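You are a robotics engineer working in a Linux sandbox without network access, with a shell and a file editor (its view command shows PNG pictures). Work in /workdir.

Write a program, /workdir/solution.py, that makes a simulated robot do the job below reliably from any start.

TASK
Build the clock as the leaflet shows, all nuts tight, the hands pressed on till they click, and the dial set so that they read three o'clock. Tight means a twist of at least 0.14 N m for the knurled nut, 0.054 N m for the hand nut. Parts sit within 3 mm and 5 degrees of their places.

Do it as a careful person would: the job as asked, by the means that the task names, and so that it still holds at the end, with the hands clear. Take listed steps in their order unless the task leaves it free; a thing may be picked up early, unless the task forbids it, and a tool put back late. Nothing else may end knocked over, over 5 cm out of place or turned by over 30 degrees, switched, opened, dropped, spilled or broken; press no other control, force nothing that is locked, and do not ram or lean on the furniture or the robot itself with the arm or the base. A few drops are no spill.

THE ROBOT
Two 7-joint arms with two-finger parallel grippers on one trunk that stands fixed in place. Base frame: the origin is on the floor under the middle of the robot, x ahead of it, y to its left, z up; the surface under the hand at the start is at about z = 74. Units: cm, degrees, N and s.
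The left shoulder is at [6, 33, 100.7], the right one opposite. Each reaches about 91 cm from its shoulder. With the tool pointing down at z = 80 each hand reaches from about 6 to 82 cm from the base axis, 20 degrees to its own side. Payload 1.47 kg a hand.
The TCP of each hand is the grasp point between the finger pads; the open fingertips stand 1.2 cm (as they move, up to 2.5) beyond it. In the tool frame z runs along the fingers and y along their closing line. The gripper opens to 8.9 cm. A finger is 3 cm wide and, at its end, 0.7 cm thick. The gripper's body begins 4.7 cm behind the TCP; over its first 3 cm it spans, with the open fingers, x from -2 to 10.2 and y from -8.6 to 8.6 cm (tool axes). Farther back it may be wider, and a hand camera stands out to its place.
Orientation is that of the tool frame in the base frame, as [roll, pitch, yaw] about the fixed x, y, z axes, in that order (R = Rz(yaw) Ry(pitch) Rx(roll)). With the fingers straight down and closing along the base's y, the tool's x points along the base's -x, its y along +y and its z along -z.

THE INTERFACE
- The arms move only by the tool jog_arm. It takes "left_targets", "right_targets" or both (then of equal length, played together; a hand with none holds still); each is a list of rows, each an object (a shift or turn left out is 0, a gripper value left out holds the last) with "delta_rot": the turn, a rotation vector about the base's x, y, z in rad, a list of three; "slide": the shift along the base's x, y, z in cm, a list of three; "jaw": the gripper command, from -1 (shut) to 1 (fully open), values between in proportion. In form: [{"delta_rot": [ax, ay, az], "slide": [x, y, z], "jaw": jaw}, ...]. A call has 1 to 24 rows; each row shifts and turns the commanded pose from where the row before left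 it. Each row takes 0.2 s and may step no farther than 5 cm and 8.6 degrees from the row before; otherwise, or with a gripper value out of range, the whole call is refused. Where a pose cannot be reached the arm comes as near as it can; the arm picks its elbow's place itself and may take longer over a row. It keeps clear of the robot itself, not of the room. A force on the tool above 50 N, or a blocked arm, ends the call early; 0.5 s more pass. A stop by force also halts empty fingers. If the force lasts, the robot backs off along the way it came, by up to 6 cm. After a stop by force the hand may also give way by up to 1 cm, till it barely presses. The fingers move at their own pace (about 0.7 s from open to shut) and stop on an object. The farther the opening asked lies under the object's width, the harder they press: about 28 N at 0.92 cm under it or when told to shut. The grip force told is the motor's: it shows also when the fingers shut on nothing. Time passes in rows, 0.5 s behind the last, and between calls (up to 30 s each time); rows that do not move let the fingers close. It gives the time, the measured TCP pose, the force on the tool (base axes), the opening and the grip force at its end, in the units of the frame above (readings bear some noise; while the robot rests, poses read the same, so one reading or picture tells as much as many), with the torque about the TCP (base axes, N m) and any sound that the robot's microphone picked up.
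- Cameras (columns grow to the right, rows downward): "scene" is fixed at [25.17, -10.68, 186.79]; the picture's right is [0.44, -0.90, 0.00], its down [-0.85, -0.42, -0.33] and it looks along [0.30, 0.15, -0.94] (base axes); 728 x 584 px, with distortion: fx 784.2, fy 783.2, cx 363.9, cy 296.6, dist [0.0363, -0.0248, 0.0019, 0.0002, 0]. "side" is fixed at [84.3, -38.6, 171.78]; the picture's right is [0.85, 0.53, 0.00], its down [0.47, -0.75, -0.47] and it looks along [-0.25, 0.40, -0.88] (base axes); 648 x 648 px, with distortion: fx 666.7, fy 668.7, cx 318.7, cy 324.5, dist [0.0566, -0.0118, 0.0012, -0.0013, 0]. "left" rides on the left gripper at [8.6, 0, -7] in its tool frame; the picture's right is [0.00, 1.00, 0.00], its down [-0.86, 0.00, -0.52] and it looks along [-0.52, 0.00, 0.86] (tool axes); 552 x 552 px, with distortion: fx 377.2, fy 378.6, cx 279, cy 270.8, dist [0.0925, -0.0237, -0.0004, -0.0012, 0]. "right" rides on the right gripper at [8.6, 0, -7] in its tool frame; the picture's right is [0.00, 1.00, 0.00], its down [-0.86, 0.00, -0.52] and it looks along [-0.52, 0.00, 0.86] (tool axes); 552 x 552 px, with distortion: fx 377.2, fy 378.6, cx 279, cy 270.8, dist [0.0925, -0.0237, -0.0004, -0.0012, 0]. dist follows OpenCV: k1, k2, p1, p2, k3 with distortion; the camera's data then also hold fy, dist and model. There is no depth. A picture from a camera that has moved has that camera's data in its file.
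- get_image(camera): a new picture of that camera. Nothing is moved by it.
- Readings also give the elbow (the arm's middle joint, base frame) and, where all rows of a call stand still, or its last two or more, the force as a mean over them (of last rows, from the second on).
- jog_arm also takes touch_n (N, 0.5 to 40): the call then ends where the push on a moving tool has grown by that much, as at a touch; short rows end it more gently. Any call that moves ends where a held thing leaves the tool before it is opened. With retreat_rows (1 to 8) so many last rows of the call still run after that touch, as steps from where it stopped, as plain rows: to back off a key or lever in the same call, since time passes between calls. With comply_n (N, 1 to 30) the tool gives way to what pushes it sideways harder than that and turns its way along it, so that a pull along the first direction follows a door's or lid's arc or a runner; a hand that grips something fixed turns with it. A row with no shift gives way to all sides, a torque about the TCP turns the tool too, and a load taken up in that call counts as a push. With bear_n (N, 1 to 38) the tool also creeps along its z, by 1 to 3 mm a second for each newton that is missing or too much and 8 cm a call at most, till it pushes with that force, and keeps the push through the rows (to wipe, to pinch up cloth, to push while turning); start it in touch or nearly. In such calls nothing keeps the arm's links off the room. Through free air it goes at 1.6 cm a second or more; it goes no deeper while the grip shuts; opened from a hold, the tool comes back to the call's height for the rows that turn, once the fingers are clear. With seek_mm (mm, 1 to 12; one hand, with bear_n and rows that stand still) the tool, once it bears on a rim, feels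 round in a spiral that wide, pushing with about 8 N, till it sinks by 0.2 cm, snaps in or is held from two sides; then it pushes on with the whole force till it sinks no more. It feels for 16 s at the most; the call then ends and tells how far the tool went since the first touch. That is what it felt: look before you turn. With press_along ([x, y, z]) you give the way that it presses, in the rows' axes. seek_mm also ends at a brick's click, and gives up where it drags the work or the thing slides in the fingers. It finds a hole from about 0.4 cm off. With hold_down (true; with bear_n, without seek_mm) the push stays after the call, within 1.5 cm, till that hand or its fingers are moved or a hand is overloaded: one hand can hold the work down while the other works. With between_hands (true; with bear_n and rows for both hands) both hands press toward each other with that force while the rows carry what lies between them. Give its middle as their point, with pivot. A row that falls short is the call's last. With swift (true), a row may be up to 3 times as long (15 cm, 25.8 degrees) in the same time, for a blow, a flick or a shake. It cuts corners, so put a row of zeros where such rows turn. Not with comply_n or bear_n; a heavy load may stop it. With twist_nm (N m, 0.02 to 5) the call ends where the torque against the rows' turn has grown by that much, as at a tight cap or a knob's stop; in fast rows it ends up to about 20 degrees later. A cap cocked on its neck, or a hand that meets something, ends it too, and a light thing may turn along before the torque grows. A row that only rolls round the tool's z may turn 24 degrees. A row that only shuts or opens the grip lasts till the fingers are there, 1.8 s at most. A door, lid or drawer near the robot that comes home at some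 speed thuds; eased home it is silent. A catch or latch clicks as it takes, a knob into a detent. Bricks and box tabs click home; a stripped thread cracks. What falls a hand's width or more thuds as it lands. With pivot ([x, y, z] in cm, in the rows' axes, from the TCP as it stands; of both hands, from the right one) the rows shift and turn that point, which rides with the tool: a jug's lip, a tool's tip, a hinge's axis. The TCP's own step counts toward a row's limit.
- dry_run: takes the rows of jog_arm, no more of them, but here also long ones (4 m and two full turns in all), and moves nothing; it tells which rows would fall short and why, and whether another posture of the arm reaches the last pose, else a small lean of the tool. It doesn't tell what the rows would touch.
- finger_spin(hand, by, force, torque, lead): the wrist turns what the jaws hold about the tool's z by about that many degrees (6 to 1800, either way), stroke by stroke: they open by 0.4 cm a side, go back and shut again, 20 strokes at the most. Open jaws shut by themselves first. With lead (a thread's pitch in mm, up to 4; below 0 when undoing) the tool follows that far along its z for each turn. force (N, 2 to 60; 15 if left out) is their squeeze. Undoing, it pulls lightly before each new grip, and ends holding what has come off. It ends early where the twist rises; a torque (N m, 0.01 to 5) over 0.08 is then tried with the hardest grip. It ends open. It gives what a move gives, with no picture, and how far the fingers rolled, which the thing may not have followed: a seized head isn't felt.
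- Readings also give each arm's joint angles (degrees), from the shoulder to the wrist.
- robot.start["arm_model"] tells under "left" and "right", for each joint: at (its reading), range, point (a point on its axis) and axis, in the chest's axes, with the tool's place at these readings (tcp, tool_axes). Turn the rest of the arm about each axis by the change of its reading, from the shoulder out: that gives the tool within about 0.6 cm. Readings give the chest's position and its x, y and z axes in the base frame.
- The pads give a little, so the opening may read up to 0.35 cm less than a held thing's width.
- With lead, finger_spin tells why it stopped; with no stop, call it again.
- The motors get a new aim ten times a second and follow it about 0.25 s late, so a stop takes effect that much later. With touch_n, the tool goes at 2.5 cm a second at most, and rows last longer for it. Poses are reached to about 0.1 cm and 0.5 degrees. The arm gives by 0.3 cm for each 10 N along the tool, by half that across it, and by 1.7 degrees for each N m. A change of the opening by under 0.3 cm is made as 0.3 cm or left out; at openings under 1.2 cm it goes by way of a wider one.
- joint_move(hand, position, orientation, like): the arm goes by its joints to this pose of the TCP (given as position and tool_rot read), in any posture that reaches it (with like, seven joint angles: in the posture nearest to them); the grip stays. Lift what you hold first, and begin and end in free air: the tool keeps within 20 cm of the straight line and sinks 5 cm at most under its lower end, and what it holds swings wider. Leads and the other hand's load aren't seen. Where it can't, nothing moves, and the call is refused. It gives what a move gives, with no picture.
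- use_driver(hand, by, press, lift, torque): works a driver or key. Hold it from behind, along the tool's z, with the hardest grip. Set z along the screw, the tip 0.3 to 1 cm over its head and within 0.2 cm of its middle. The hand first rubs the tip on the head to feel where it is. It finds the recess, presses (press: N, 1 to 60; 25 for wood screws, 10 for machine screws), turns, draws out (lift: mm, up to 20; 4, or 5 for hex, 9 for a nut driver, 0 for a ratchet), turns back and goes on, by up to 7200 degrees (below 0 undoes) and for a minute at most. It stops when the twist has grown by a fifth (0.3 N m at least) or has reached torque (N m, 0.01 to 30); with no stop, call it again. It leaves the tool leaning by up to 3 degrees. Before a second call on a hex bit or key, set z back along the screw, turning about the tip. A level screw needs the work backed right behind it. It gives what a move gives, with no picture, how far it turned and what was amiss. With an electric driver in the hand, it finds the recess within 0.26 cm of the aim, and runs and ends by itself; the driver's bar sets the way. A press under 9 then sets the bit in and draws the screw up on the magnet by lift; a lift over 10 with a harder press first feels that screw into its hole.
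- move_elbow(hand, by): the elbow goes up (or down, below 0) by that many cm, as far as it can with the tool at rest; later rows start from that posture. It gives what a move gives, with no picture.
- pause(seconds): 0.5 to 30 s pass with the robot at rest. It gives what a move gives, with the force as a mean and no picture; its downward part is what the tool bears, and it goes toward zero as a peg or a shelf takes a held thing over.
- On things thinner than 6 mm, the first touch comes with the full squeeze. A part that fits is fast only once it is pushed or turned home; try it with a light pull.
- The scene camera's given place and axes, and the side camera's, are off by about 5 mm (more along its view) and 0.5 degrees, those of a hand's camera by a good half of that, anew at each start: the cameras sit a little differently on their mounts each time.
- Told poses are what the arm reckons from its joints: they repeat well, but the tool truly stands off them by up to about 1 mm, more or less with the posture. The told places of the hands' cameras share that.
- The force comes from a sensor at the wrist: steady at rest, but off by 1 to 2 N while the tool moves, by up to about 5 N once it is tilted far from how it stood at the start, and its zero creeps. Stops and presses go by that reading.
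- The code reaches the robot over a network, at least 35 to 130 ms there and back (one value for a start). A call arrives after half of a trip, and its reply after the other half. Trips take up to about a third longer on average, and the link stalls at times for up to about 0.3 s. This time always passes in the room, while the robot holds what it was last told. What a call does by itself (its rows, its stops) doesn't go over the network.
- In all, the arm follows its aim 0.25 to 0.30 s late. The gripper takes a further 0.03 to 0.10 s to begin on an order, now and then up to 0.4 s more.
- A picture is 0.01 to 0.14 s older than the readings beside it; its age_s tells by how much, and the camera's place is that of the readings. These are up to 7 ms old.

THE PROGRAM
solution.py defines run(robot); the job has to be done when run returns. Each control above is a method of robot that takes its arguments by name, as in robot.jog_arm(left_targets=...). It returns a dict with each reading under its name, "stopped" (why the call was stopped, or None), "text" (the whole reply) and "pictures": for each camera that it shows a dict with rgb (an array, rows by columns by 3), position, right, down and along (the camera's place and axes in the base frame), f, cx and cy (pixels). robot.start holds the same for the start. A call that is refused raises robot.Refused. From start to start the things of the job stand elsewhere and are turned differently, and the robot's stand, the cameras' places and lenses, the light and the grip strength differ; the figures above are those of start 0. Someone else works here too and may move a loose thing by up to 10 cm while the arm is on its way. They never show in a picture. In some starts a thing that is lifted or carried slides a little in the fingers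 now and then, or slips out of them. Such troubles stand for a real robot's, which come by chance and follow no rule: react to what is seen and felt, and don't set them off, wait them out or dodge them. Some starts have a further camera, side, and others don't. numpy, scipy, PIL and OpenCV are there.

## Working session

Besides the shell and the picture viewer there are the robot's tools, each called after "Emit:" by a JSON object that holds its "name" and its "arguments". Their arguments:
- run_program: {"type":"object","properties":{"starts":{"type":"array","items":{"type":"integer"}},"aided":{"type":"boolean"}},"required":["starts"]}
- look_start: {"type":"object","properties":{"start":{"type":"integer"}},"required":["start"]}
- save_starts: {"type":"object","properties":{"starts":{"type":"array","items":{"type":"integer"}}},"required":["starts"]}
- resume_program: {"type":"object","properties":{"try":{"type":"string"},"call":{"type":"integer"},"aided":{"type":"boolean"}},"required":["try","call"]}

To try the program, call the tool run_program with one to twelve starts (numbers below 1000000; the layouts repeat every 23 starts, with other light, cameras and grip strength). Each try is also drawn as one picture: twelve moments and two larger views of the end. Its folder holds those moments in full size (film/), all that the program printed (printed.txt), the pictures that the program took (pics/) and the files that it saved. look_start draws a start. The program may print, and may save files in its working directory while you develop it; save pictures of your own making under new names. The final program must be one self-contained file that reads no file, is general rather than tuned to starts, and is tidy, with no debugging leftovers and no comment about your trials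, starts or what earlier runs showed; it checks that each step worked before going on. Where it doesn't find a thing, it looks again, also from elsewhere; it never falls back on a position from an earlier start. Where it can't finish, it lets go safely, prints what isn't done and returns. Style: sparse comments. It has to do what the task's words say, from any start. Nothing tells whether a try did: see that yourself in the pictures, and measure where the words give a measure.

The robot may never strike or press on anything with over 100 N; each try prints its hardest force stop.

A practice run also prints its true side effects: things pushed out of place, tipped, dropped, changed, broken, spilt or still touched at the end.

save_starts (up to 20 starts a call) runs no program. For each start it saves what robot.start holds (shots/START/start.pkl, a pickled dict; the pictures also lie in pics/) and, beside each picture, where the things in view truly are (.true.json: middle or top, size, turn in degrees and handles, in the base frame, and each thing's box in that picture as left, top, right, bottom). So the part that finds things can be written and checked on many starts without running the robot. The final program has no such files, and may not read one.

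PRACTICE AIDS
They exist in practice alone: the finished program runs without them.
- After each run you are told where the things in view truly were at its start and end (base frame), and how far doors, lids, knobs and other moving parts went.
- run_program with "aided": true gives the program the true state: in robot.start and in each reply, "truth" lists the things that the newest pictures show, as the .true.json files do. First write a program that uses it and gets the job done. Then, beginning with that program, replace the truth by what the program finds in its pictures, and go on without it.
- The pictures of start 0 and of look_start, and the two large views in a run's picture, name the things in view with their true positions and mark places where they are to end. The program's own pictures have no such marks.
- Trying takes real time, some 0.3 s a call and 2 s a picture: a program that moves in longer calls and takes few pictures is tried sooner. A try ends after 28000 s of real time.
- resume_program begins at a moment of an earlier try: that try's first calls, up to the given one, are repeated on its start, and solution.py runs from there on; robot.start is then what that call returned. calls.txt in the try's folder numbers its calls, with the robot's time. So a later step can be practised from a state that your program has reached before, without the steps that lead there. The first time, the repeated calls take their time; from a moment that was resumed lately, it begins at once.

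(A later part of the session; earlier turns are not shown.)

```bash
cd /workdir/dev; cat src/a_base.py src/b_shapes.py src/c_vision.py
```

```text
"""Builds the clock kit: finds each part with the hand cameras, fits it, and checks it.

Units are cm, degrees and N. Poses are 4x4 matrices; a part's origin is the middle of its foot.
"""
from copy import copy
from dataclasses import dataclass, replace
from functools import cached_property
from itertools import islice

import cv2
import numpy as np
from scipy.optimize import linear_sum_assignment
from scipy.spatial import ConvexHull, cKDTree
from scipy.spatial.transform import Rotation

TABLE = 74.0
X, Y, Z = np.eye(3)


# ---------------------------------------------------------------- poses

def frame(position=(0, 0, 0), rotation=None):
    pose = np.eye(4)
    pose[:3, 3] = position
    if rotation is not None:
        pose[:3, :3] = rotation
    return pose


def shift(x=0.0, y=0.0, z=0.0):
    return frame((x, y, z))


def turn(axis, degrees):
    x, y, z = axis
    cross = np.array([[0, -z, y], [z, 0, -x], [-y, x, 0]])
    angle = np.radians(degrees)
    return frame(rotation=np.eye(3) + np.sin(angle) * cross + (1 - np.cos(angle)) * cross @ cross)


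def inverse(pose):
    return frame(-pose[:3, 3] @ pose[:3, :3], pose[:3, :3].T)


def apply(pose, points):
    return np.asarray(points, float) @ pose[:3, :3].T + pose[:3, 3]


def heading(pose):
    return np.degrees(np.arctan2(pose[1, 0] - pose[0, 1], pose[0, 0] + pose[1, 1]))


def tilt(pose):
    return np.degrees(np.arccos(np.clip(pose[2, 2], -1, 1)))


def wrap(degrees, period=360):
    return (degrees + period / 2) % period - period / 2


def apart(a, b):
    return float(np.linalg.norm(a[:3, 3] - b[:3, 3]))


def rotation_between(a, b):
    return Rotation.from_matrix(b[:3, :3] @ a[:3, :3].T).as_rotvec()


def aimed(yaw, pitch=0.0):
    """The tool pointing down with its camera toward yaw; pitch lifts the camera's side."""
    return turn(Z, yaw) @ turn(Y, -pitch) @ turn(X, 180)


def grid(xs, ys):
    return np.stack(np.meshgrid(xs, ys, indexing="ij"), -1).reshape(-1, 2)


def at_height(points, z):
    return np.c_[points, np.full(len(points), z)]


def span(low, high, step):
    return np.linspace(low, high, max(2, int(np.ceil((high - low) / step)) + 1))


# ---------------------------------------------------------------- shapes

GREEN, STEEL, WOOD, BRASS, MAHOGANY, COPPER, BLUE, DARK = range(8)


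class Shape:
    """Edge samples by which a thing is recognised, and surface points that the hand must miss.

    An edge shows when just one of its two faces shows its colour to the camera. It is judged by
    the change of material across it and, with the share given as shading, by its direction.
    """

    def __init__(self, colour, middle, radius, period=0, grain=0.2, gloss=0):
        self.colour, self.middle, self.radius = colour, np.array(middle, float), radius
        self.period, self.grain, self.gloss = period, grain, gloss
        self.edges = np.zeros((0, 15), np.float32)
        self.cloud = np.zeros((0, 3))

    @cached_property
    def hull(self):
        return self.cloud[ConvexHull(self.cloud).vertices]

    @cached_property
    def attitudes(self):
        """The ways in which the thing can lie on a flat top, other than upright."""
        ups = -ConvexHull(self.cloud).equations[:, :3]
        if not self.period:
            ups = np.c_[np.hypot(ups[:, 0], ups[:, 1]), np.zeros(len(ups)), ups[:, 2]]
        steady = []
        for up in ups[ups[:, 2] < 0.97]:
            if any(up @ other > np.cos(np.radians(25)) for other in steady):
                continue
            heights = (self.cloud - self.middle) @ up
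            support = (self.cloud - self.middle - np.outer(heights, up))[heights < heights.min() + 0.04]
            outward = spokes(24) @ Rotation.align_vectors([Z], [up])[0].as_matrix()
            if np.ptp(support, axis=0).max() > 0.8 and (support @ outward.T).max(0).min() > -0.2:
                steady.append(up)
        return [frame(rotation=Rotation.align_vectors([Z], [up])[0].as_matrix()) for up in steady]

    @cached_property
    def few_edges(self):
        """For a rough search: every other sample, but all those of round walls."""
        wall = self.edges[:, 5] != 0
        rest = self.edges[~wall][::2].copy()
        rest[:, 13] *= 2
        return np.vstack([self.edges[wall], rest])

    def showing(self, points, normals, eyes, ups):
        """For each eye and up direction: which faces are turned to the eye and do not just mirror the table."""
        facing = eyes @ normals - (normals * points).sum(0)
        if not self.gloss:
            return facing > 0
        return np.maximum(0, facing) * (ups @ normals) > self.gloss * np.sum((eyes - self.middle) * ups, 1, keepdims=True)

    def edge(self, points, tangent, face, other, colour, weight, shading=0.5):
        columns = [np.broadcast_to(c, points.shape) for c in (points, tangent, face, other)]
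        extra = np.tile([colour, weight / len(points), shading], (len(points), 1))
        self.edges = np.vstack([self.edges, np.hstack(columns + [extra])]).astype(np.float32)

    def border(self, points, tangent, face, colour, weight, shading=0.5, sideways=False):
        """The edge of a flat face; with sideways, also as it shows when the face is seen edge on."""
        self.edge(points, tangent, Z * face, 0, colour, weight, shading)
        if sideways:
            side = np.cross(tangent, Z * face)
            self.edge(points, tangent, Z * face, 0.55 * side + 0.83 * Z * face, colour, weight, shading)

    def rim(self, radius, z, colour, weight=1.0, at=(0, 0), face=1, inner=False, count=20, **manner):
        out = spokes(count)
        tangent = np.cross(Z, out) * face * (-1 if inner else 1)
        self.border(out * radius + [*at, z], tangent, face, colour, weight, **manner)

    def outline(self, corners, z, colour, weight=1.0, step=0.5, face=1, closed=True, **manner):
        corners = at_height(corners, z)
        sides = list(zip(corners, np.roll(corners, -1, 0)))[:None if closed else -1]
        total = sum(np.linalg.norm(b - a) for a, b in sides)
        for a, b in sides:
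            length = np.linalg.norm(b - a)
            count = max(1, round(length / step))
            along = (np.arange(count)[:, None] + 0.5) / count
            self.border(a + along * (b - a), (b - a) / length * face, face, colour, weight * length / total, **manner)

    def wall(self, radius, heights, colour, weight=1.0, at=(0, 0), count=14):
        for z in heights:
            self.edge(spokes(count) * radius + [*at, z], -Z, spokes(count, 0.5), spokes(count, -0.5),
                      colour, weight * count / 2 / len(heights))

    def lathe(self, profile, colour, weight=1.0, count=20, shading=0.5):
        """The edges between the bands of a turned surface, given by radii and heights from the foot up."""
        out = spokes(count)
        normals = [(out * rise - Z * run) / np.hypot(run, rise) for run, rise in np.diff(profile, axis=0)]
        for (radius, z), above, below in zip(profile[1:], normals[1:], normals):
            self.edge(out * radius + Z * z, np.cross(Z, out), above, below, colour, weight, shading)

    def tube(self, radius, bottom, top, at=(0, 0), inner=0.0):
        rings = [(radius, z) for z in span(bottom, top, 0.4)]
        rings += [(r, top) for r in np.arange(inner, radius - 0.2, 0.45)]
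        self.cloud = np.vstack([self.cloud] + [spokes(int(r * 18) + 1) * r + [*at, z] for r, z in rings])

    def slab(self, xs, ys, top, step=0.4, pose=np.eye(4)):
        points = grid(span(*xs, step), span(*ys, step))
        self.cloud = np.vstack([self.cloud, apply(pose, at_height(points, top))])


def spokes(count, phase=0.0):
    angle = (np.arange(count) + phase) * 2 * np.pi / count
    return np.c_[np.cos(angle), np.sin(angle), np.zeros(count)]


def rectangle(x, y):
    return [(-x, -y), (x, -y), (x, y), (-x, y)]


def mirrored(side):
    return [(x, -y) for x, y in side] + [(x, y) for x, y in side[::-1] if y]


def add_hub(shape, above, below, pinion=0.615):
    shape.rim(0.615, 4.2, STEEL, 0.8, count=12, sideways=True)
    shape.rim(0.27, 4.2, DARK, 0.8, count=8)
    shape.wall(0.615, span(above + 0.3, 3.9, 0.7), STEEL, 0.8 if below else 0.3)
    shape.rim(pinion, 0.03, STEEL, 0.6, face=-1, count=12, sideways=True)
    shape.rim(0.27, 0, DARK, 0.5, face=-1, count=8)
    if below:
        shape.wall(pinion, span(0.3, below - 0.6, 0.7), STEEL, 0.45 * (below - 0.6))
    shape.tube(0.6, 0, 4.2)


def wheel(colour, top, inner, outer, tips):
    shape = Shape(colour, (0, 0, top), outer + 0.08, gloss=0.25 * (colour == STEEL))
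    add_hub(shape, top, top - 0.3, pinion=0.73)
    if shape.gloss:
        shape.lathe([(0, top - 0.3), (outer, top - 0.3), (outer, top), (0, top)], colour, 1.6, 24, shading=0.1)
    for z, face in ((top, 1), (top - 0.3, -1)):
        if not shape.gloss:
            shape.rim(outer, z, colour, 1.2, face=face, count=24, shading=0.2, sideways=True)
        shape.rim(inner, z, colour, 0.8, face=face, inner=True)
    shape.tube(tips, top - 0.3, top)
    return shape


def barrel():
    shape = Shape(BRASS, (0, 0, 1.4), 2.85)
    add_hub(shape, 1.4, 0)
    shape.rim(2.17, 1.4, BRASS, 1.0, count=24, shading=1)
    shape.rim(2.79, 0.58, BRASS, 2.0, count=28, shading=0.2, sideways=True)
    shape.rim(2.79, 0.1, BRASS, 2.0, face=-1, count=28, shading=0.2, sideways=True)
    shape.rim(1.92, 0.03, BRASS, 1.5, face=-1, inner=True, count=24, shading=1)
    shape.tube(2.72, 0.1, 0.6, inner=2.2)
    shape.tube(2.15, 0.6, 1.4)
    return shape


def anchor():
    shape = Shape(BLUE, (0, -0.15, 2.3), 2.6, period=360)
    add_hub(shape, 2.95, 2.65)
    for side in (-1, 1):
        arm = turn(Z, -90 + side * 53.6)
        corners = apply(arm, [(x, y, 0) for x, y in mirrored([(0.8, 0.25), (2.32, 0.25), (2.57, 0)])])
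        shape.outline(corners[:, :2], 2.95, BLUE, 0.9, 0.35, closed=False, sideways=True)
        shape.outline(corners[:, :2], 2.65, BLUE, 0.9, 0.35, face=-1, closed=False, sideways=True)
        for z in (2.65, 2.95):
            shape.slab((0.6, 2.5), (-0.25, 0.25), z, pose=arm)
    shape.rim(0.79, 2.95, BLUE, 0.4, count=12, sideways=True)
    shape.rim(0.79, 2.65, BLUE, 0.4, face=-1, count=12, sideways=True)
    shape.tube(0.79, 2.65, 2.95, inner=0.79)
    return shape


def nut(colour, radius, height, hole, collar, neck):
    """A knurled body with a plain top, on a narrower collar."""
    shape = Shape(colour, (0, 0, height / 2), radius, gloss=0.4 * (colour == STEEL))
    shape.lathe([(0, neck), (radius, neck), (radius, height), (0, height)], colour, 1.2, 16)
    shape.wall(radius, span(neck + 0.2, height - 0.2, 1), colour, 0.4)
    shape.rim(hole, height, DARK, 0.8, count=8)
    shape.rim(hole, 0.08, DARK, 0.8, face=-1, count=8)
    shape.rim(collar, 0.05, colour, 0.5, face=-1, count=12, shading=1)
    shape.wall(collar, [neck / 2], colour, 0.15)
    shape.tube(radius, neck, height)
    shape.tube(collar, 0, neck)
    return shape


def pointer(side, yaw):
    shape = Shape(BLUE, (0, 0, 0.5), side[-1][0], period=360)
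    for z, face in ((1.0, 1), (0, -1)):
        shape.rim(0.72, z, BLUE, 1.2, face=face, count=16, sideways=True)
        shape.rim(0.27, z, DARK, 0.8, face=face, count=8)
    shape.wall(0.72, (0.3, 0.7), BLUE, 0.3)
    shape.tube(0.72, 0, 1.0)
    corners = apply(turn(Z, yaw), [(x, y, 0) for x, y in mirrored(side)])[:, :2]
    for z, face in ((0.2, 1), (0, -1)):
        shape.outline(corners, z, BLUE, 2.5, 0.35, face=face, closed=False, sideways=True)
        shape.slab((0.7, side[-1][0]), (-0.2, 0.2), z, pose=turn(Z, yaw))
    return shape


def bell():
    shape = Shape(STEEL, (0, 0, 1.0), 2.35, gloss=0.4)
    angles = np.radians(np.linspace(0, 80, 10))
    shape.lathe(np.c_[np.cos(angles), np.sin(angles)] ** 0.7 * (2.45, 1.82), STEEL, 1.5)
    shape.rim(0.33, 1.8, DARK, 1.0, count=12)
    shape.rim(0.33, 1.65, DARK, 0.5, face=-1, count=12)
    shape.rim(2.4, 0, STEEL, 2.0, face=-1, count=24)
    for radius, bottom, top in ((2.35, 0, 0.6), (1.9, 0.6, 1.2), (1.3, 1.2, 1.8)):
        shape.tube(radius, bottom, top, inner=max(0.0, 2 * radius - 2.6))
    return shape


COLLARS = {"knurled nut": 0.66, "hand nut": 0.53}
PEGS = [(4.55, 1.2), (-4.55, -1.2)]
PILLARS = [(7.81, -1.5), (-7.81, -1.5)]
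BELL_PILLAR = (-8.81, 4.51)
CENTRE_PIN = (0, -1.5)
PINS = {"barrel": (-3.51, -1.5), "centre wheel": CENTRE_PIN, "copper wheel": (2.2, -3.5),
        "escape wheel": (4.7, -2.41), "anchor": (4.7, 0.51)}


def plate():
    shape = Shape(BRASS, (0, 0, 0.4), 9.6, period=180, grain=0.4)
    shape.outline(rectangle(9.2, 2.69), 0.4, BRASS, 3.0, 0.7)
    shape.rim(0.7, 1.7, BRASS, 0.4, count=12)
    shape.rim(0.32, 1.7, DARK, 0.5, count=8)
    for x, _ in PILLARS:
        shape.rim(0.36, 0.4, BRASS, 0.25, at=(x, 0), inner=True, count=8)
    for peg in PEGS:
        shape.rim(0.44, 1.2, BRASS, 0.2, at=peg, count=8, shading=1)
        shape.tube(0.44, 0.4, 1.7, at=peg)
    shape.slab((-9.2, 9.2), (-2.7, 2.7), 0.4)
    shape.slab((-9.2, 9.2), (-2.7, 2.7), 0, step=20)
    shape.tube(0.7, 0.4, 1.7)
    return shape


def ring():
    shape = Shape(STEEL, (0, 0, 0.3), 5.85, period=360, grain=0.4)
    shape.rim(5.82, 0.3, STEEL, 1.5, count=48)
    shape.rim(3.58, 0.3, STEEL, 1.0, inner=True, count=32)
    for peg in PEGS:
        shape.rim(0.24, 0.3, DARK, 0.35, at=peg, count=8)
    shape.tube(5.85, 0, 0.3, inner=3.6)
    return shape


def posts():
    """What stands on the plinth; its outline alone does not tell one end from the other."""
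    shape = Shape(BRASS, (0, 0, 2.45), 14.2, period=360, grain=0.7)
    for at, shoulder in ((PILLARS[0], 6.8), (PILLARS[1], 6.8), (BELL_PILLAR, 6.1)):
        shape.rim(0.7, shoulder, BRASS, 0.2, at, count=10)
        shape.wall(0.54, (3.8, 4.6, 5.4), BRASS, 0.15, at)
        shape.wall(0.29, (shoulder + 0.7, shoulder + 1.2), STEEL, 0.15, at)
        shape.tube(0.7, 2.5, shoulder, at)
        shape.tube(0.3, shoulder, shoulder + 1.6, at)
    for at in PINS.values():
        shape.tube(0.24, 2.5, 11.5 if at == CENTRE_PIN else 6.6, at)
    return shape


def plinth():
    shape = posts()
    shape.outline(rectangle(9.965, 6.069), 2.45, BRASS, 4.0, 0.6)
    shape.outline(rectangle(11.93, 7.44), 1.9, MAHOGANY, 4.0, 0.6, shading=0.2)
    shape.slab((-12, 12), (-7.5, 7.5), 2.45, step=0.6)
    shape.slab((-12, 12), (-7.5, 7.5), 0, step=3)
    return shape


def board():
    shape = Shape(WOOD, (0, 0, 1.0), 13.5, period=180, grain=0.7)
    shape.outline(rectangle(11, 7.8), 1.0, WOOD, 1.0, 0.8)
    shape.slab((-11, 11), (-7.8, 7.8), 1.0, step=0.5)
    shape.slab((-11, 11), (-7.8, 7.8), 0, step=3)
    for peg in grid((-7, 0, 7), (-4, 4)):
        shape.tube(0.2, 1.0, 2.4, peg)
    return shape


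SHAPES = {
    "plinth": plinth(), "board": board(), "front plate": plate(), "chapter ring": ring(),
    "barrel": barrel(), "centre wheel": wheel(BRASS, 1.95, 1.75, 2.28, 2.2),
    "copper wheel": wheel(COPPER, 2.4, 1.46, 1.96, 1.88), "escape wheel": wheel(STEEL, 2.92, 1.16, 1.66, 1.72),
    "anchor": anchor(), "bell": bell(),
    "minute hand": pointer([(0.7, 0.23), (4.9, 0.12), (5.4, 0)], 90),
< truncated lines 368-380 >
...ingertips stand beyond the TCP."""
    return np.sqrt(5.5 ** 2 - (opening / 2 - 0.9) ** 2) - 3.03


def finger_boxes(opening):
    """Corners (low, high) in the tool frame."""
    end, face = tip(opening), opening / 2
    one = np.array([[(-1.58, face, end - 3.9), (1.58, face + 0.71, end)],
                    [(-0.9, face + 0.7, end - 3.9), (0.9, face + 1.35, end - 0.9)],
                    [(-1.9, face + 0.3, end - 5.2), (1.9, face + 2.4, end - 3.2)],
                    [(-1.9, face + 0.2, -4.7), (1.9, max(5.2, face + 4.1), end - 4.6)]])
    other = one.copy()
    other[:, :, 1] = -one[:, ::-1, 1]
    return np.vstack([one, other])


BODY_BOXES = np.array([[(-2.2, -5.5, -7.7), (2.2, 5.5, -4.7)],
                       [(2.0, -2.3, -10.5), (10.6, 2.3, -4.7)],
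                       [(-5.2, -5.5, -14.0), (4.5, 5.5, -7.7)],
                       [(-5.5, -5.5, -27.0), (5.5, 5.5, -14.0)]])
PALM_BOX = np.array([[(-2.2, -5.5, -6.0), (2.4, 5.5, -4.1)]])


def corners_of(boxes):
    picks = np.array([[i >> 2, i >> 1 & 1, i & 1] for i in range(8)])
    return boxes[:, picks, np.arange(3)]


HAND_OUTLINE = corners_of(np.vstack([BODY_BOXES, finger_boxes(OPEN)])).reshape(-1, 3)


def open_fingers():
    """The outline that the open fingers show to the hand's own camera."""
    shape = Shape(DARK, (0, 0, 0), 5.0)
    face = OPEN / 2
    lines = [((1.585, face + 0.704, -0.2), (1.585, face + 0.704, 0.77), 12),
             ((1.435, face + 0.6, 1.12), (1.435, face + 0.3, 1.12), 4),
             ((1.1, face, 1.051), (-1.1, face, 1.051), 14),
             ((-1.451, face, 0.65), (-1.451, face, -2.15), 20)]
    for side in (1, -1):
        for a, b, count in lines:
            points = np.linspace(a, b, count) * [1, side, 1]
            along = (points[-1] - points[0]) / np.linalg.norm(points[-1] - points[0])
            shape.edge(points, along * side, -Z, 0, DARK, count)
    return shape


# ---------------------------------------------------------------- pictures

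# Each material's run of (log R/G, log B/G), counted from the colour of the table's green top.
CHROMA = {GREEN: [(-0.1, -0.05), (0.07, 0.07)], STEEL: [(0.17, 0.28), (0.3, 0.06)],
          WOOD: [(0.35, -0.02), (0.45, -0.12)], BRASS: [(0.38, -0.38), (0.5, -0.58), (0.8, -0.9)],
          MAHOGANY: [(0.4, 0.16), (0.66, -0.06)], COPPER: [(0.6, -0.2), (0.9, -0.38)],
          BLUE: [(-0.02, 0.48), (-0.15, 0.95)]}
CAMERA = frame((8.63, 0, -7.01)) @ turn(Y, -31.13) @ turn(Z, 90)


def colour_table():
    cells = grid(np.arange(256), np.arange(256)) / 80 - 1.6
    runs = [np.vstack([np.linspace(a, b, 12) for a, b in zip(run, run[1:])]) for run in CHROMA.values()]
    gaps = np.stack([np.min([np.sum((cells - c) ** 2, 1) for c in run], 0) for run in runs], -1)
    likeness = np.exp(-(gaps - gaps.min(1, keepdims=True)) / (2 * 0.085 ** 2))
    return (255 * likeness / likeness.sum(1, keepdims=True)).astype(np.uint8).reshape(256, 256, -1)


COLOURS = colour_table()


def table_colour(pictures):
    logs = np.log(np.vstack([p["rgb"][:330:5, ::5].reshape(-1, 3) for p in pictures]) + 8.0)
    chroma = logs[:, ::2] - logs[:, 1:2]
    green = chroma[(chroma[:, 0] < -0.03) & (chroma[:, 1] < 0)]
    return np.median(green, 0) if len(green) else np.zeros(2)


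def slopes(image):
    image = cv2.GaussianBlur(image, (0, 0), 0.7)
    return cv2.Sobel(image, cv2.CV_32F, 1, 0) / 8, cv2.Sobel(image, cv2.CV_32F, 0, 1) / 8


def packed(*layers):
    return np.clip(np.dstack(layers) * 127 + 128.5, 1, 255).astype(np.uint8)


def told_camera(picture):
    left, _, right = np.linalg.svd(np.array([picture[k] for k in ("right", "down", "along")], float).T)
    return frame(picture["position"], left @ right)


class View:
    """An undistorted hand camera picture with its material and edge maps at several scales."""

    def __init__(self, picture, mount, green, opening, side=None):
        self.lens = np.array([[picture["f"], 0, picture["cx"]],
                              [0, picture.get("fy", picture["f"]), picture["cy"]], [0, 0, 1]], float)
        self.size = picture["rgb"].shape[1::-1]
        where = cv2.initUndistortRectifyMap(self.lens, np.array(picture.get("dist", np.zeros(5)), float),
                                            None, self.lens, self.size, cv2.CV_32FC1)
        self.rgb = cv2.remap(np.ascontiguousarray(picture["rgb"]), *where, cv2.INTER_CUBIC,
                             borderMode=cv2.BORDER_REPLICATE)
        self.tool = told_camera(picture) @ inverse(CAMERA)
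        self.pose = self.tool @ mount
        self.matrix = self.lens @ inverse(self.pose)[:3]
        self.green, self.side, self.levels = green, side, {}
        self.clear = np.zeros(self.rgb.shape[:2], np.uint8)
        self.clear[3:-3, 3:-3] = 255
        self.clear[(np.min(where, 0) < 2) | (where[0] > self.size[0] - 3) | (where[1] > self.size[1] - 3)] = 0
        if opening is not None:
            self.clear = self.without(apply(self.tool, corners_of(np.vstack([finger_boxes(opening), PALM_BOX])))).clear

    def pixels(self, points):
        image = np.asarray(points) @ self.matrix[:, :3].T + self.matrix[:, 3]
        return image[..., :2] / np.maximum(image[..., 2:], 0.5)

    def without(self, clouds):
        """The same picture with the outlines of these clouds left out."""
        hidden = np.zeros_like(self.clear)
        for cloud in clouds:
            cv2.fillConvexPoly(hidden, cv2.convexHull(np.clip(self.pixels(cloud), -3000, 3000).astype(np.int32)), 255)
        part = copy(self)
        part.clear, part.levels = self.clear & ~cv2.dilate(hidden, np.ones((5, 5), np.uint8)), {}
        return part

    def window(self, point, radius):
        """The part of the picture round a point, or None if that is out of sight."""
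        outline = self.pixels(point + spokes(12) @ self.pose[:3, :3].T * radius)
        low = np.clip(outline.min(0) - 12, 0, self.size).astype(int)
        high = np.clip(outline.max(0) + 12, 0, self.size).astype(int)
        if (high - low).min() < 32:
            return None
        part = copy(self)
        part.rgb, part.clear = (image[low[1]:high[1], low[0]:high[0]] for image in (self.rgb, self.clear))
        part.matrix = self.matrix - np.outer([*low, 0], self.matrix[2])
        part.size, part.levels = tuple(high - low), {}
        return part

    def scale_at(self, point):
        return self.lens[0, 0] / np.linalg.norm(self.pose[:3, 3] - point)

    def level_for(self, point, grain):
        return int(np.clip(round(np.log2(grain * self.scale_at(point))), 0, 4))

    def materials(self, level):
        logs = np.log(cv2.GaussianBlur(self.rgb.astype(np.float32), (0, 0), 0.6) + 8)
        cell = np.clip((logs[..., ::2] - logs[..., 1:2] - self.green + 1.6) * 80 + 0.5, 0, 255).astype(np.uint8)
        shares = COLOURS[cell[..., 0], cell[..., 1]]
        glare = np.clip((self.rgb[..., 1] - 205.0) * 10, 0, 255).astype(np.uint8)
        for metal in (STEEL, BRASS, COPPER):
            shares[..., metal] = np.maximum(shares[..., metal], glare)
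        for _ in range(level):
            shares = cv2.pyrDown(shares)
        return shares

    def maps(self, level):
        """Edge directions with the clear mask, and the stacked slopes of all materials."""
        if level not in self.levels:
            image, clear = self.rgb.astype(np.float32), self.clear
            for _ in range(level):
                image, clear = cv2.pyrDown(image), cv2.pyrDown(clear)
            dx, dy = slopes(np.sqrt(image + 4))
            xx, yy, xy = (dx * dx).sum(2), (dy * dy).sum(2), (dx * dy).sum(2)
            energy = 0.5 * (xx + yy) + cv2.GaussianBlur(xx + yy, (0, 0), 2.0) + 0.12
            edges = packed((xx - yy) / energy, 2 * xy / energy, (clear > 160) * 1.0)
            shares = self.materials(level)
            layers = [packed(*slopes(shares[..., i] * np.float32(3.2 / 255))) for i in range(DARK)]
            dx, dy = slopes(np.log(image.max(2) + 8) * -4.5)
            length = np.maximum(1, 0.6 + 0.4 * np.hypot(dx, dy) * 1.6)
            self.levels[level] = edges, np.vstack(layers + [packed(dx / length, dy / length)]), shares
        return self.levels[level]

    def indices(self, points, level):
        last = (np.array(self.size) - 1) // 2 ** level
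        return np.clip(np.round(self.pixels(points) / 2 ** level), 0, last).astype(int).T

    def shares_at(self, points, level):
        """The materials that show at these points, and whether each point is in sight."""
        edges, _, shares = self.maps(level)
        u, v = self.indices(points, level)
        return shares[v, u] / 255, edges[v, u, 2] > 128

    def colours_at(self, points):
        u, v = self.indices(points, 0)
        return self.rgb[v, u][self.clear[v, u] > 0]


def agreement(shape, poses, views, grain, rough=False):
    """How well the shape's edges lie on like edges of the pictures: about 0 to 1 for each pose."""
    samples = shape.few_edges if rough else shape.edges
    points, faces, others = samples[:, :3].T, samples[:, 6:9].T, samples[:, 9:12].T
    middles = poses[:, :3, :3] @ shape.middle + poses[:, :3, 3]
    total, weight = np.zeros((2, len(poses)))
    for view in views:
        half = np.array(view.size) / 2
        seen = np.flatnonzero((np.abs(view.pixels(middles) - half) < half + 25 * shape.radius - 20).all(1))
        if not len(seen):
            continue
        level = view.level_for(middles[seen].mean(0), grain)
        edges, atlas, _ = view.maps(level)
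        for part in np.array_split(seen, len(seen) * len(samples) // 60000 + 1):
            eyes = np.einsum("ni,nij->nj", view.pose[:3, 3] - poses[part, :3, 3], poses[part, :3, :3])
            eyes, ups = eyes.astype(np.float32), poses[part, 2, :3].astype(np.float32)
            front = shape.showing(points, faces, eyes, ups)
            shows = front ^ shape.showing(points, others, eyes, ups)
            used = shows.any(0)
            if not used.any():
                continue
            rows, front, shows = samples[used].T, front[:, used], shows[:, used]
            camera = (view.matrix @ poses[part]).astype(np.float32)
            image, along = camera[:, :, :3] @ rows[:3] + camera[:, :, 3:], camera[:, :, :3] @ rows[3:6]
            depth = np.maximum(image[:, 2], 0.5)
            u, v = image[:, 0] / depth, image[:, 1] / depth
            du, dv = along[:, 0] - u * along[:, 2], along[:, 1] - v * along[:, 2]
            length = np.hypot(du, dv) + 1e-3
            du, dv, u, v = du / length, dv / length, u / 2 ** level, v / 2 ** level
            edge = cv2.remap(edges, u, v, cv2.INTER_LINEAR, borderValue=(128, 128, 128)) - np.float32(128)
            slope = cv2.remap(atlas, u, v + rows[12] * len(edges), cv2.INTER_LINEAR) - np.float32(128)
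            across = edge[..., 0] * (dv * dv - du * du) - edge[..., 1] * 2 * du * dv
            inward = (slope[..., 0] * dv - slope[..., 1] * du) * np.where(front, np.float32(1), np.float32(-1))
            count = shows * (edge[..., 2] > 100) * rows[13] * np.minimum(1, length / view.lens[0, 0])
            total[part] += (count * (inward + rows[14] * (across - inward))).sum(1) / 127
            weight[part] += count.sum(1)
    return total / (weight + 0.25)


def fit(shape, pose, views, spread, grains, axes=None, top=None, trust=0.003, rounds=8, count=64):
    """Climbs to the best pose nearby by repeated sampling, from coarse to fine.

    spread tells how far the pose may be off along and about the axes (cm, degrees); 0 holds
    that freedom. With top, the shape's lowest point stays at that height.
    """
    axes = frame(apply(pose, shape.middle)) if axes is None else axes
    spread = np.array(spread, float)
    free = np.flatnonzero(spread)

    def poses_for(draws):
        steps = np.zeros((len(draws), 6))
        steps[:, free] = draws * spread[free]
        moves = np.tile(np.eye(4), (len(steps), 1, 1))
        moves[:, :3, :3] = Rotation.from_rotvec(np.radians(steps[:, 3:])).as_matrix()
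        moves[:, :3, 3] = steps[:, :3]
        poses = axes @ moves @ (inverse(axes) @ pose)
        if top is not None:
            poses[:, 2, 3] = top - (poses[:, 2, :3] @ shape.hull.T).min(1)
        return poses

    rng = np.random.default_rng(0)
    mean, cover = np.zeros(len(free)), np.eye(len(free))
    unit = np.repeat([1, 57 / max(shape.radius, 1.0)], 3)[free] / spread[free]
    for grain in grains:
        cover = cover + np.diag(np.minimum(0.5, 0.7 * grain * unit) ** 2)
        for _ in range(rounds):
            draws = mean + rng.standard_normal((count, len(free))) @ np.linalg.cholesky(cover).T
            draws[0] = mean
            scores = agreement(shape, poses_for(draws), views, grain) - trust * (draws ** 2).sum(1)
            best = draws[np.argsort(-scores)[:count // 7]]
            cover = 0.3 * cover + 0.7 * (best - mean).T @ (best - mean) / len(best) + 1e-8 * np.eye(len(free))
            mean = best.mean(0)
    poses = poses_for(mean[None])
    return poses[0], float(agreement(shape, poses, views, grains[-1])[0])


def slide_between(shape, in_hand, before, after, farthest):
    """How far a held part has sunk in the fingers between two pictures, and how alike it looks in them."""
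    samples, pose = shape.edges[shape.edges[:, 8] >= 0], before.tool @ in_hand
    outlook = apply(inverse(pose), [before.pose[:3, 3]]), pose[None, 2, :3]
    front, back = (shape.showing(samples[:, :3].T, samples[:, i:i + 3].T, *outlook)[0] for i in (6, 9))
    samples = samples[front ^ back]
    points, weights = apply(in_hand, samples[:, :3]), np.where(samples[:, 12] == DARK, 3, 1) * samples[:, 13]
    around = grid(np.arange(-3, 4), np.arange(-3, 4))

    def pattern(view, sunk):
        where = view.pixels(apply(view.tool, points) - sunk * Z)[:, None] + around
        edges = cv2.remap(view.maps(0)[0], where.astype(np.float32), None, cv2.INTER_LINEAR) / 127 - 1.008
        return edges[..., :2] * (edges[..., 2:] > 0.8) * np.sqrt(weights)[:, None, None]

    reference, slides = pattern(before, 0), np.arange(-0.4, farthest, 0.025)
    likeness = [np.sum(reference * now) / np.sqrt(np.sum(reference ** 2) * np.sum(now ** 2) + 1e-6)
                for now in (pattern(after, sunk) for sunk in slides)]
    return float(slides[np.argmax(likeness)]), float(max(likeness))


def camera_mount(pictures, green):
    """Where the camera truly sits on its hand, from the outline of the open fingers."""
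    blend = dict(pictures[0], rgb=np.mean([p["rgb"] for p in pictures], 0).astype(np.uint8))
    view = View(blend, CAMERA, green, None)
    shape, axes = open_fingers(), view.tool @ CAMERA
    tool = fit(shape, view.tool, [view], (0.3, 0.3, 0.6, 0, 0, 0), (0.5, 0.25, 0.12), axes, rounds=9, count=128)[0]
    axes = tool @ frame(rotation=CAMERA[:3, :3])
    tool, score = fit(shape, tool, [view], (0.1, 0.1, 0.1, 0.3, 0.3, 0.4), (0.06, 0.03), axes,
                      trust=0.001, rounds=20, count=128)
    return inverse(tool) @ view.pose, score
```

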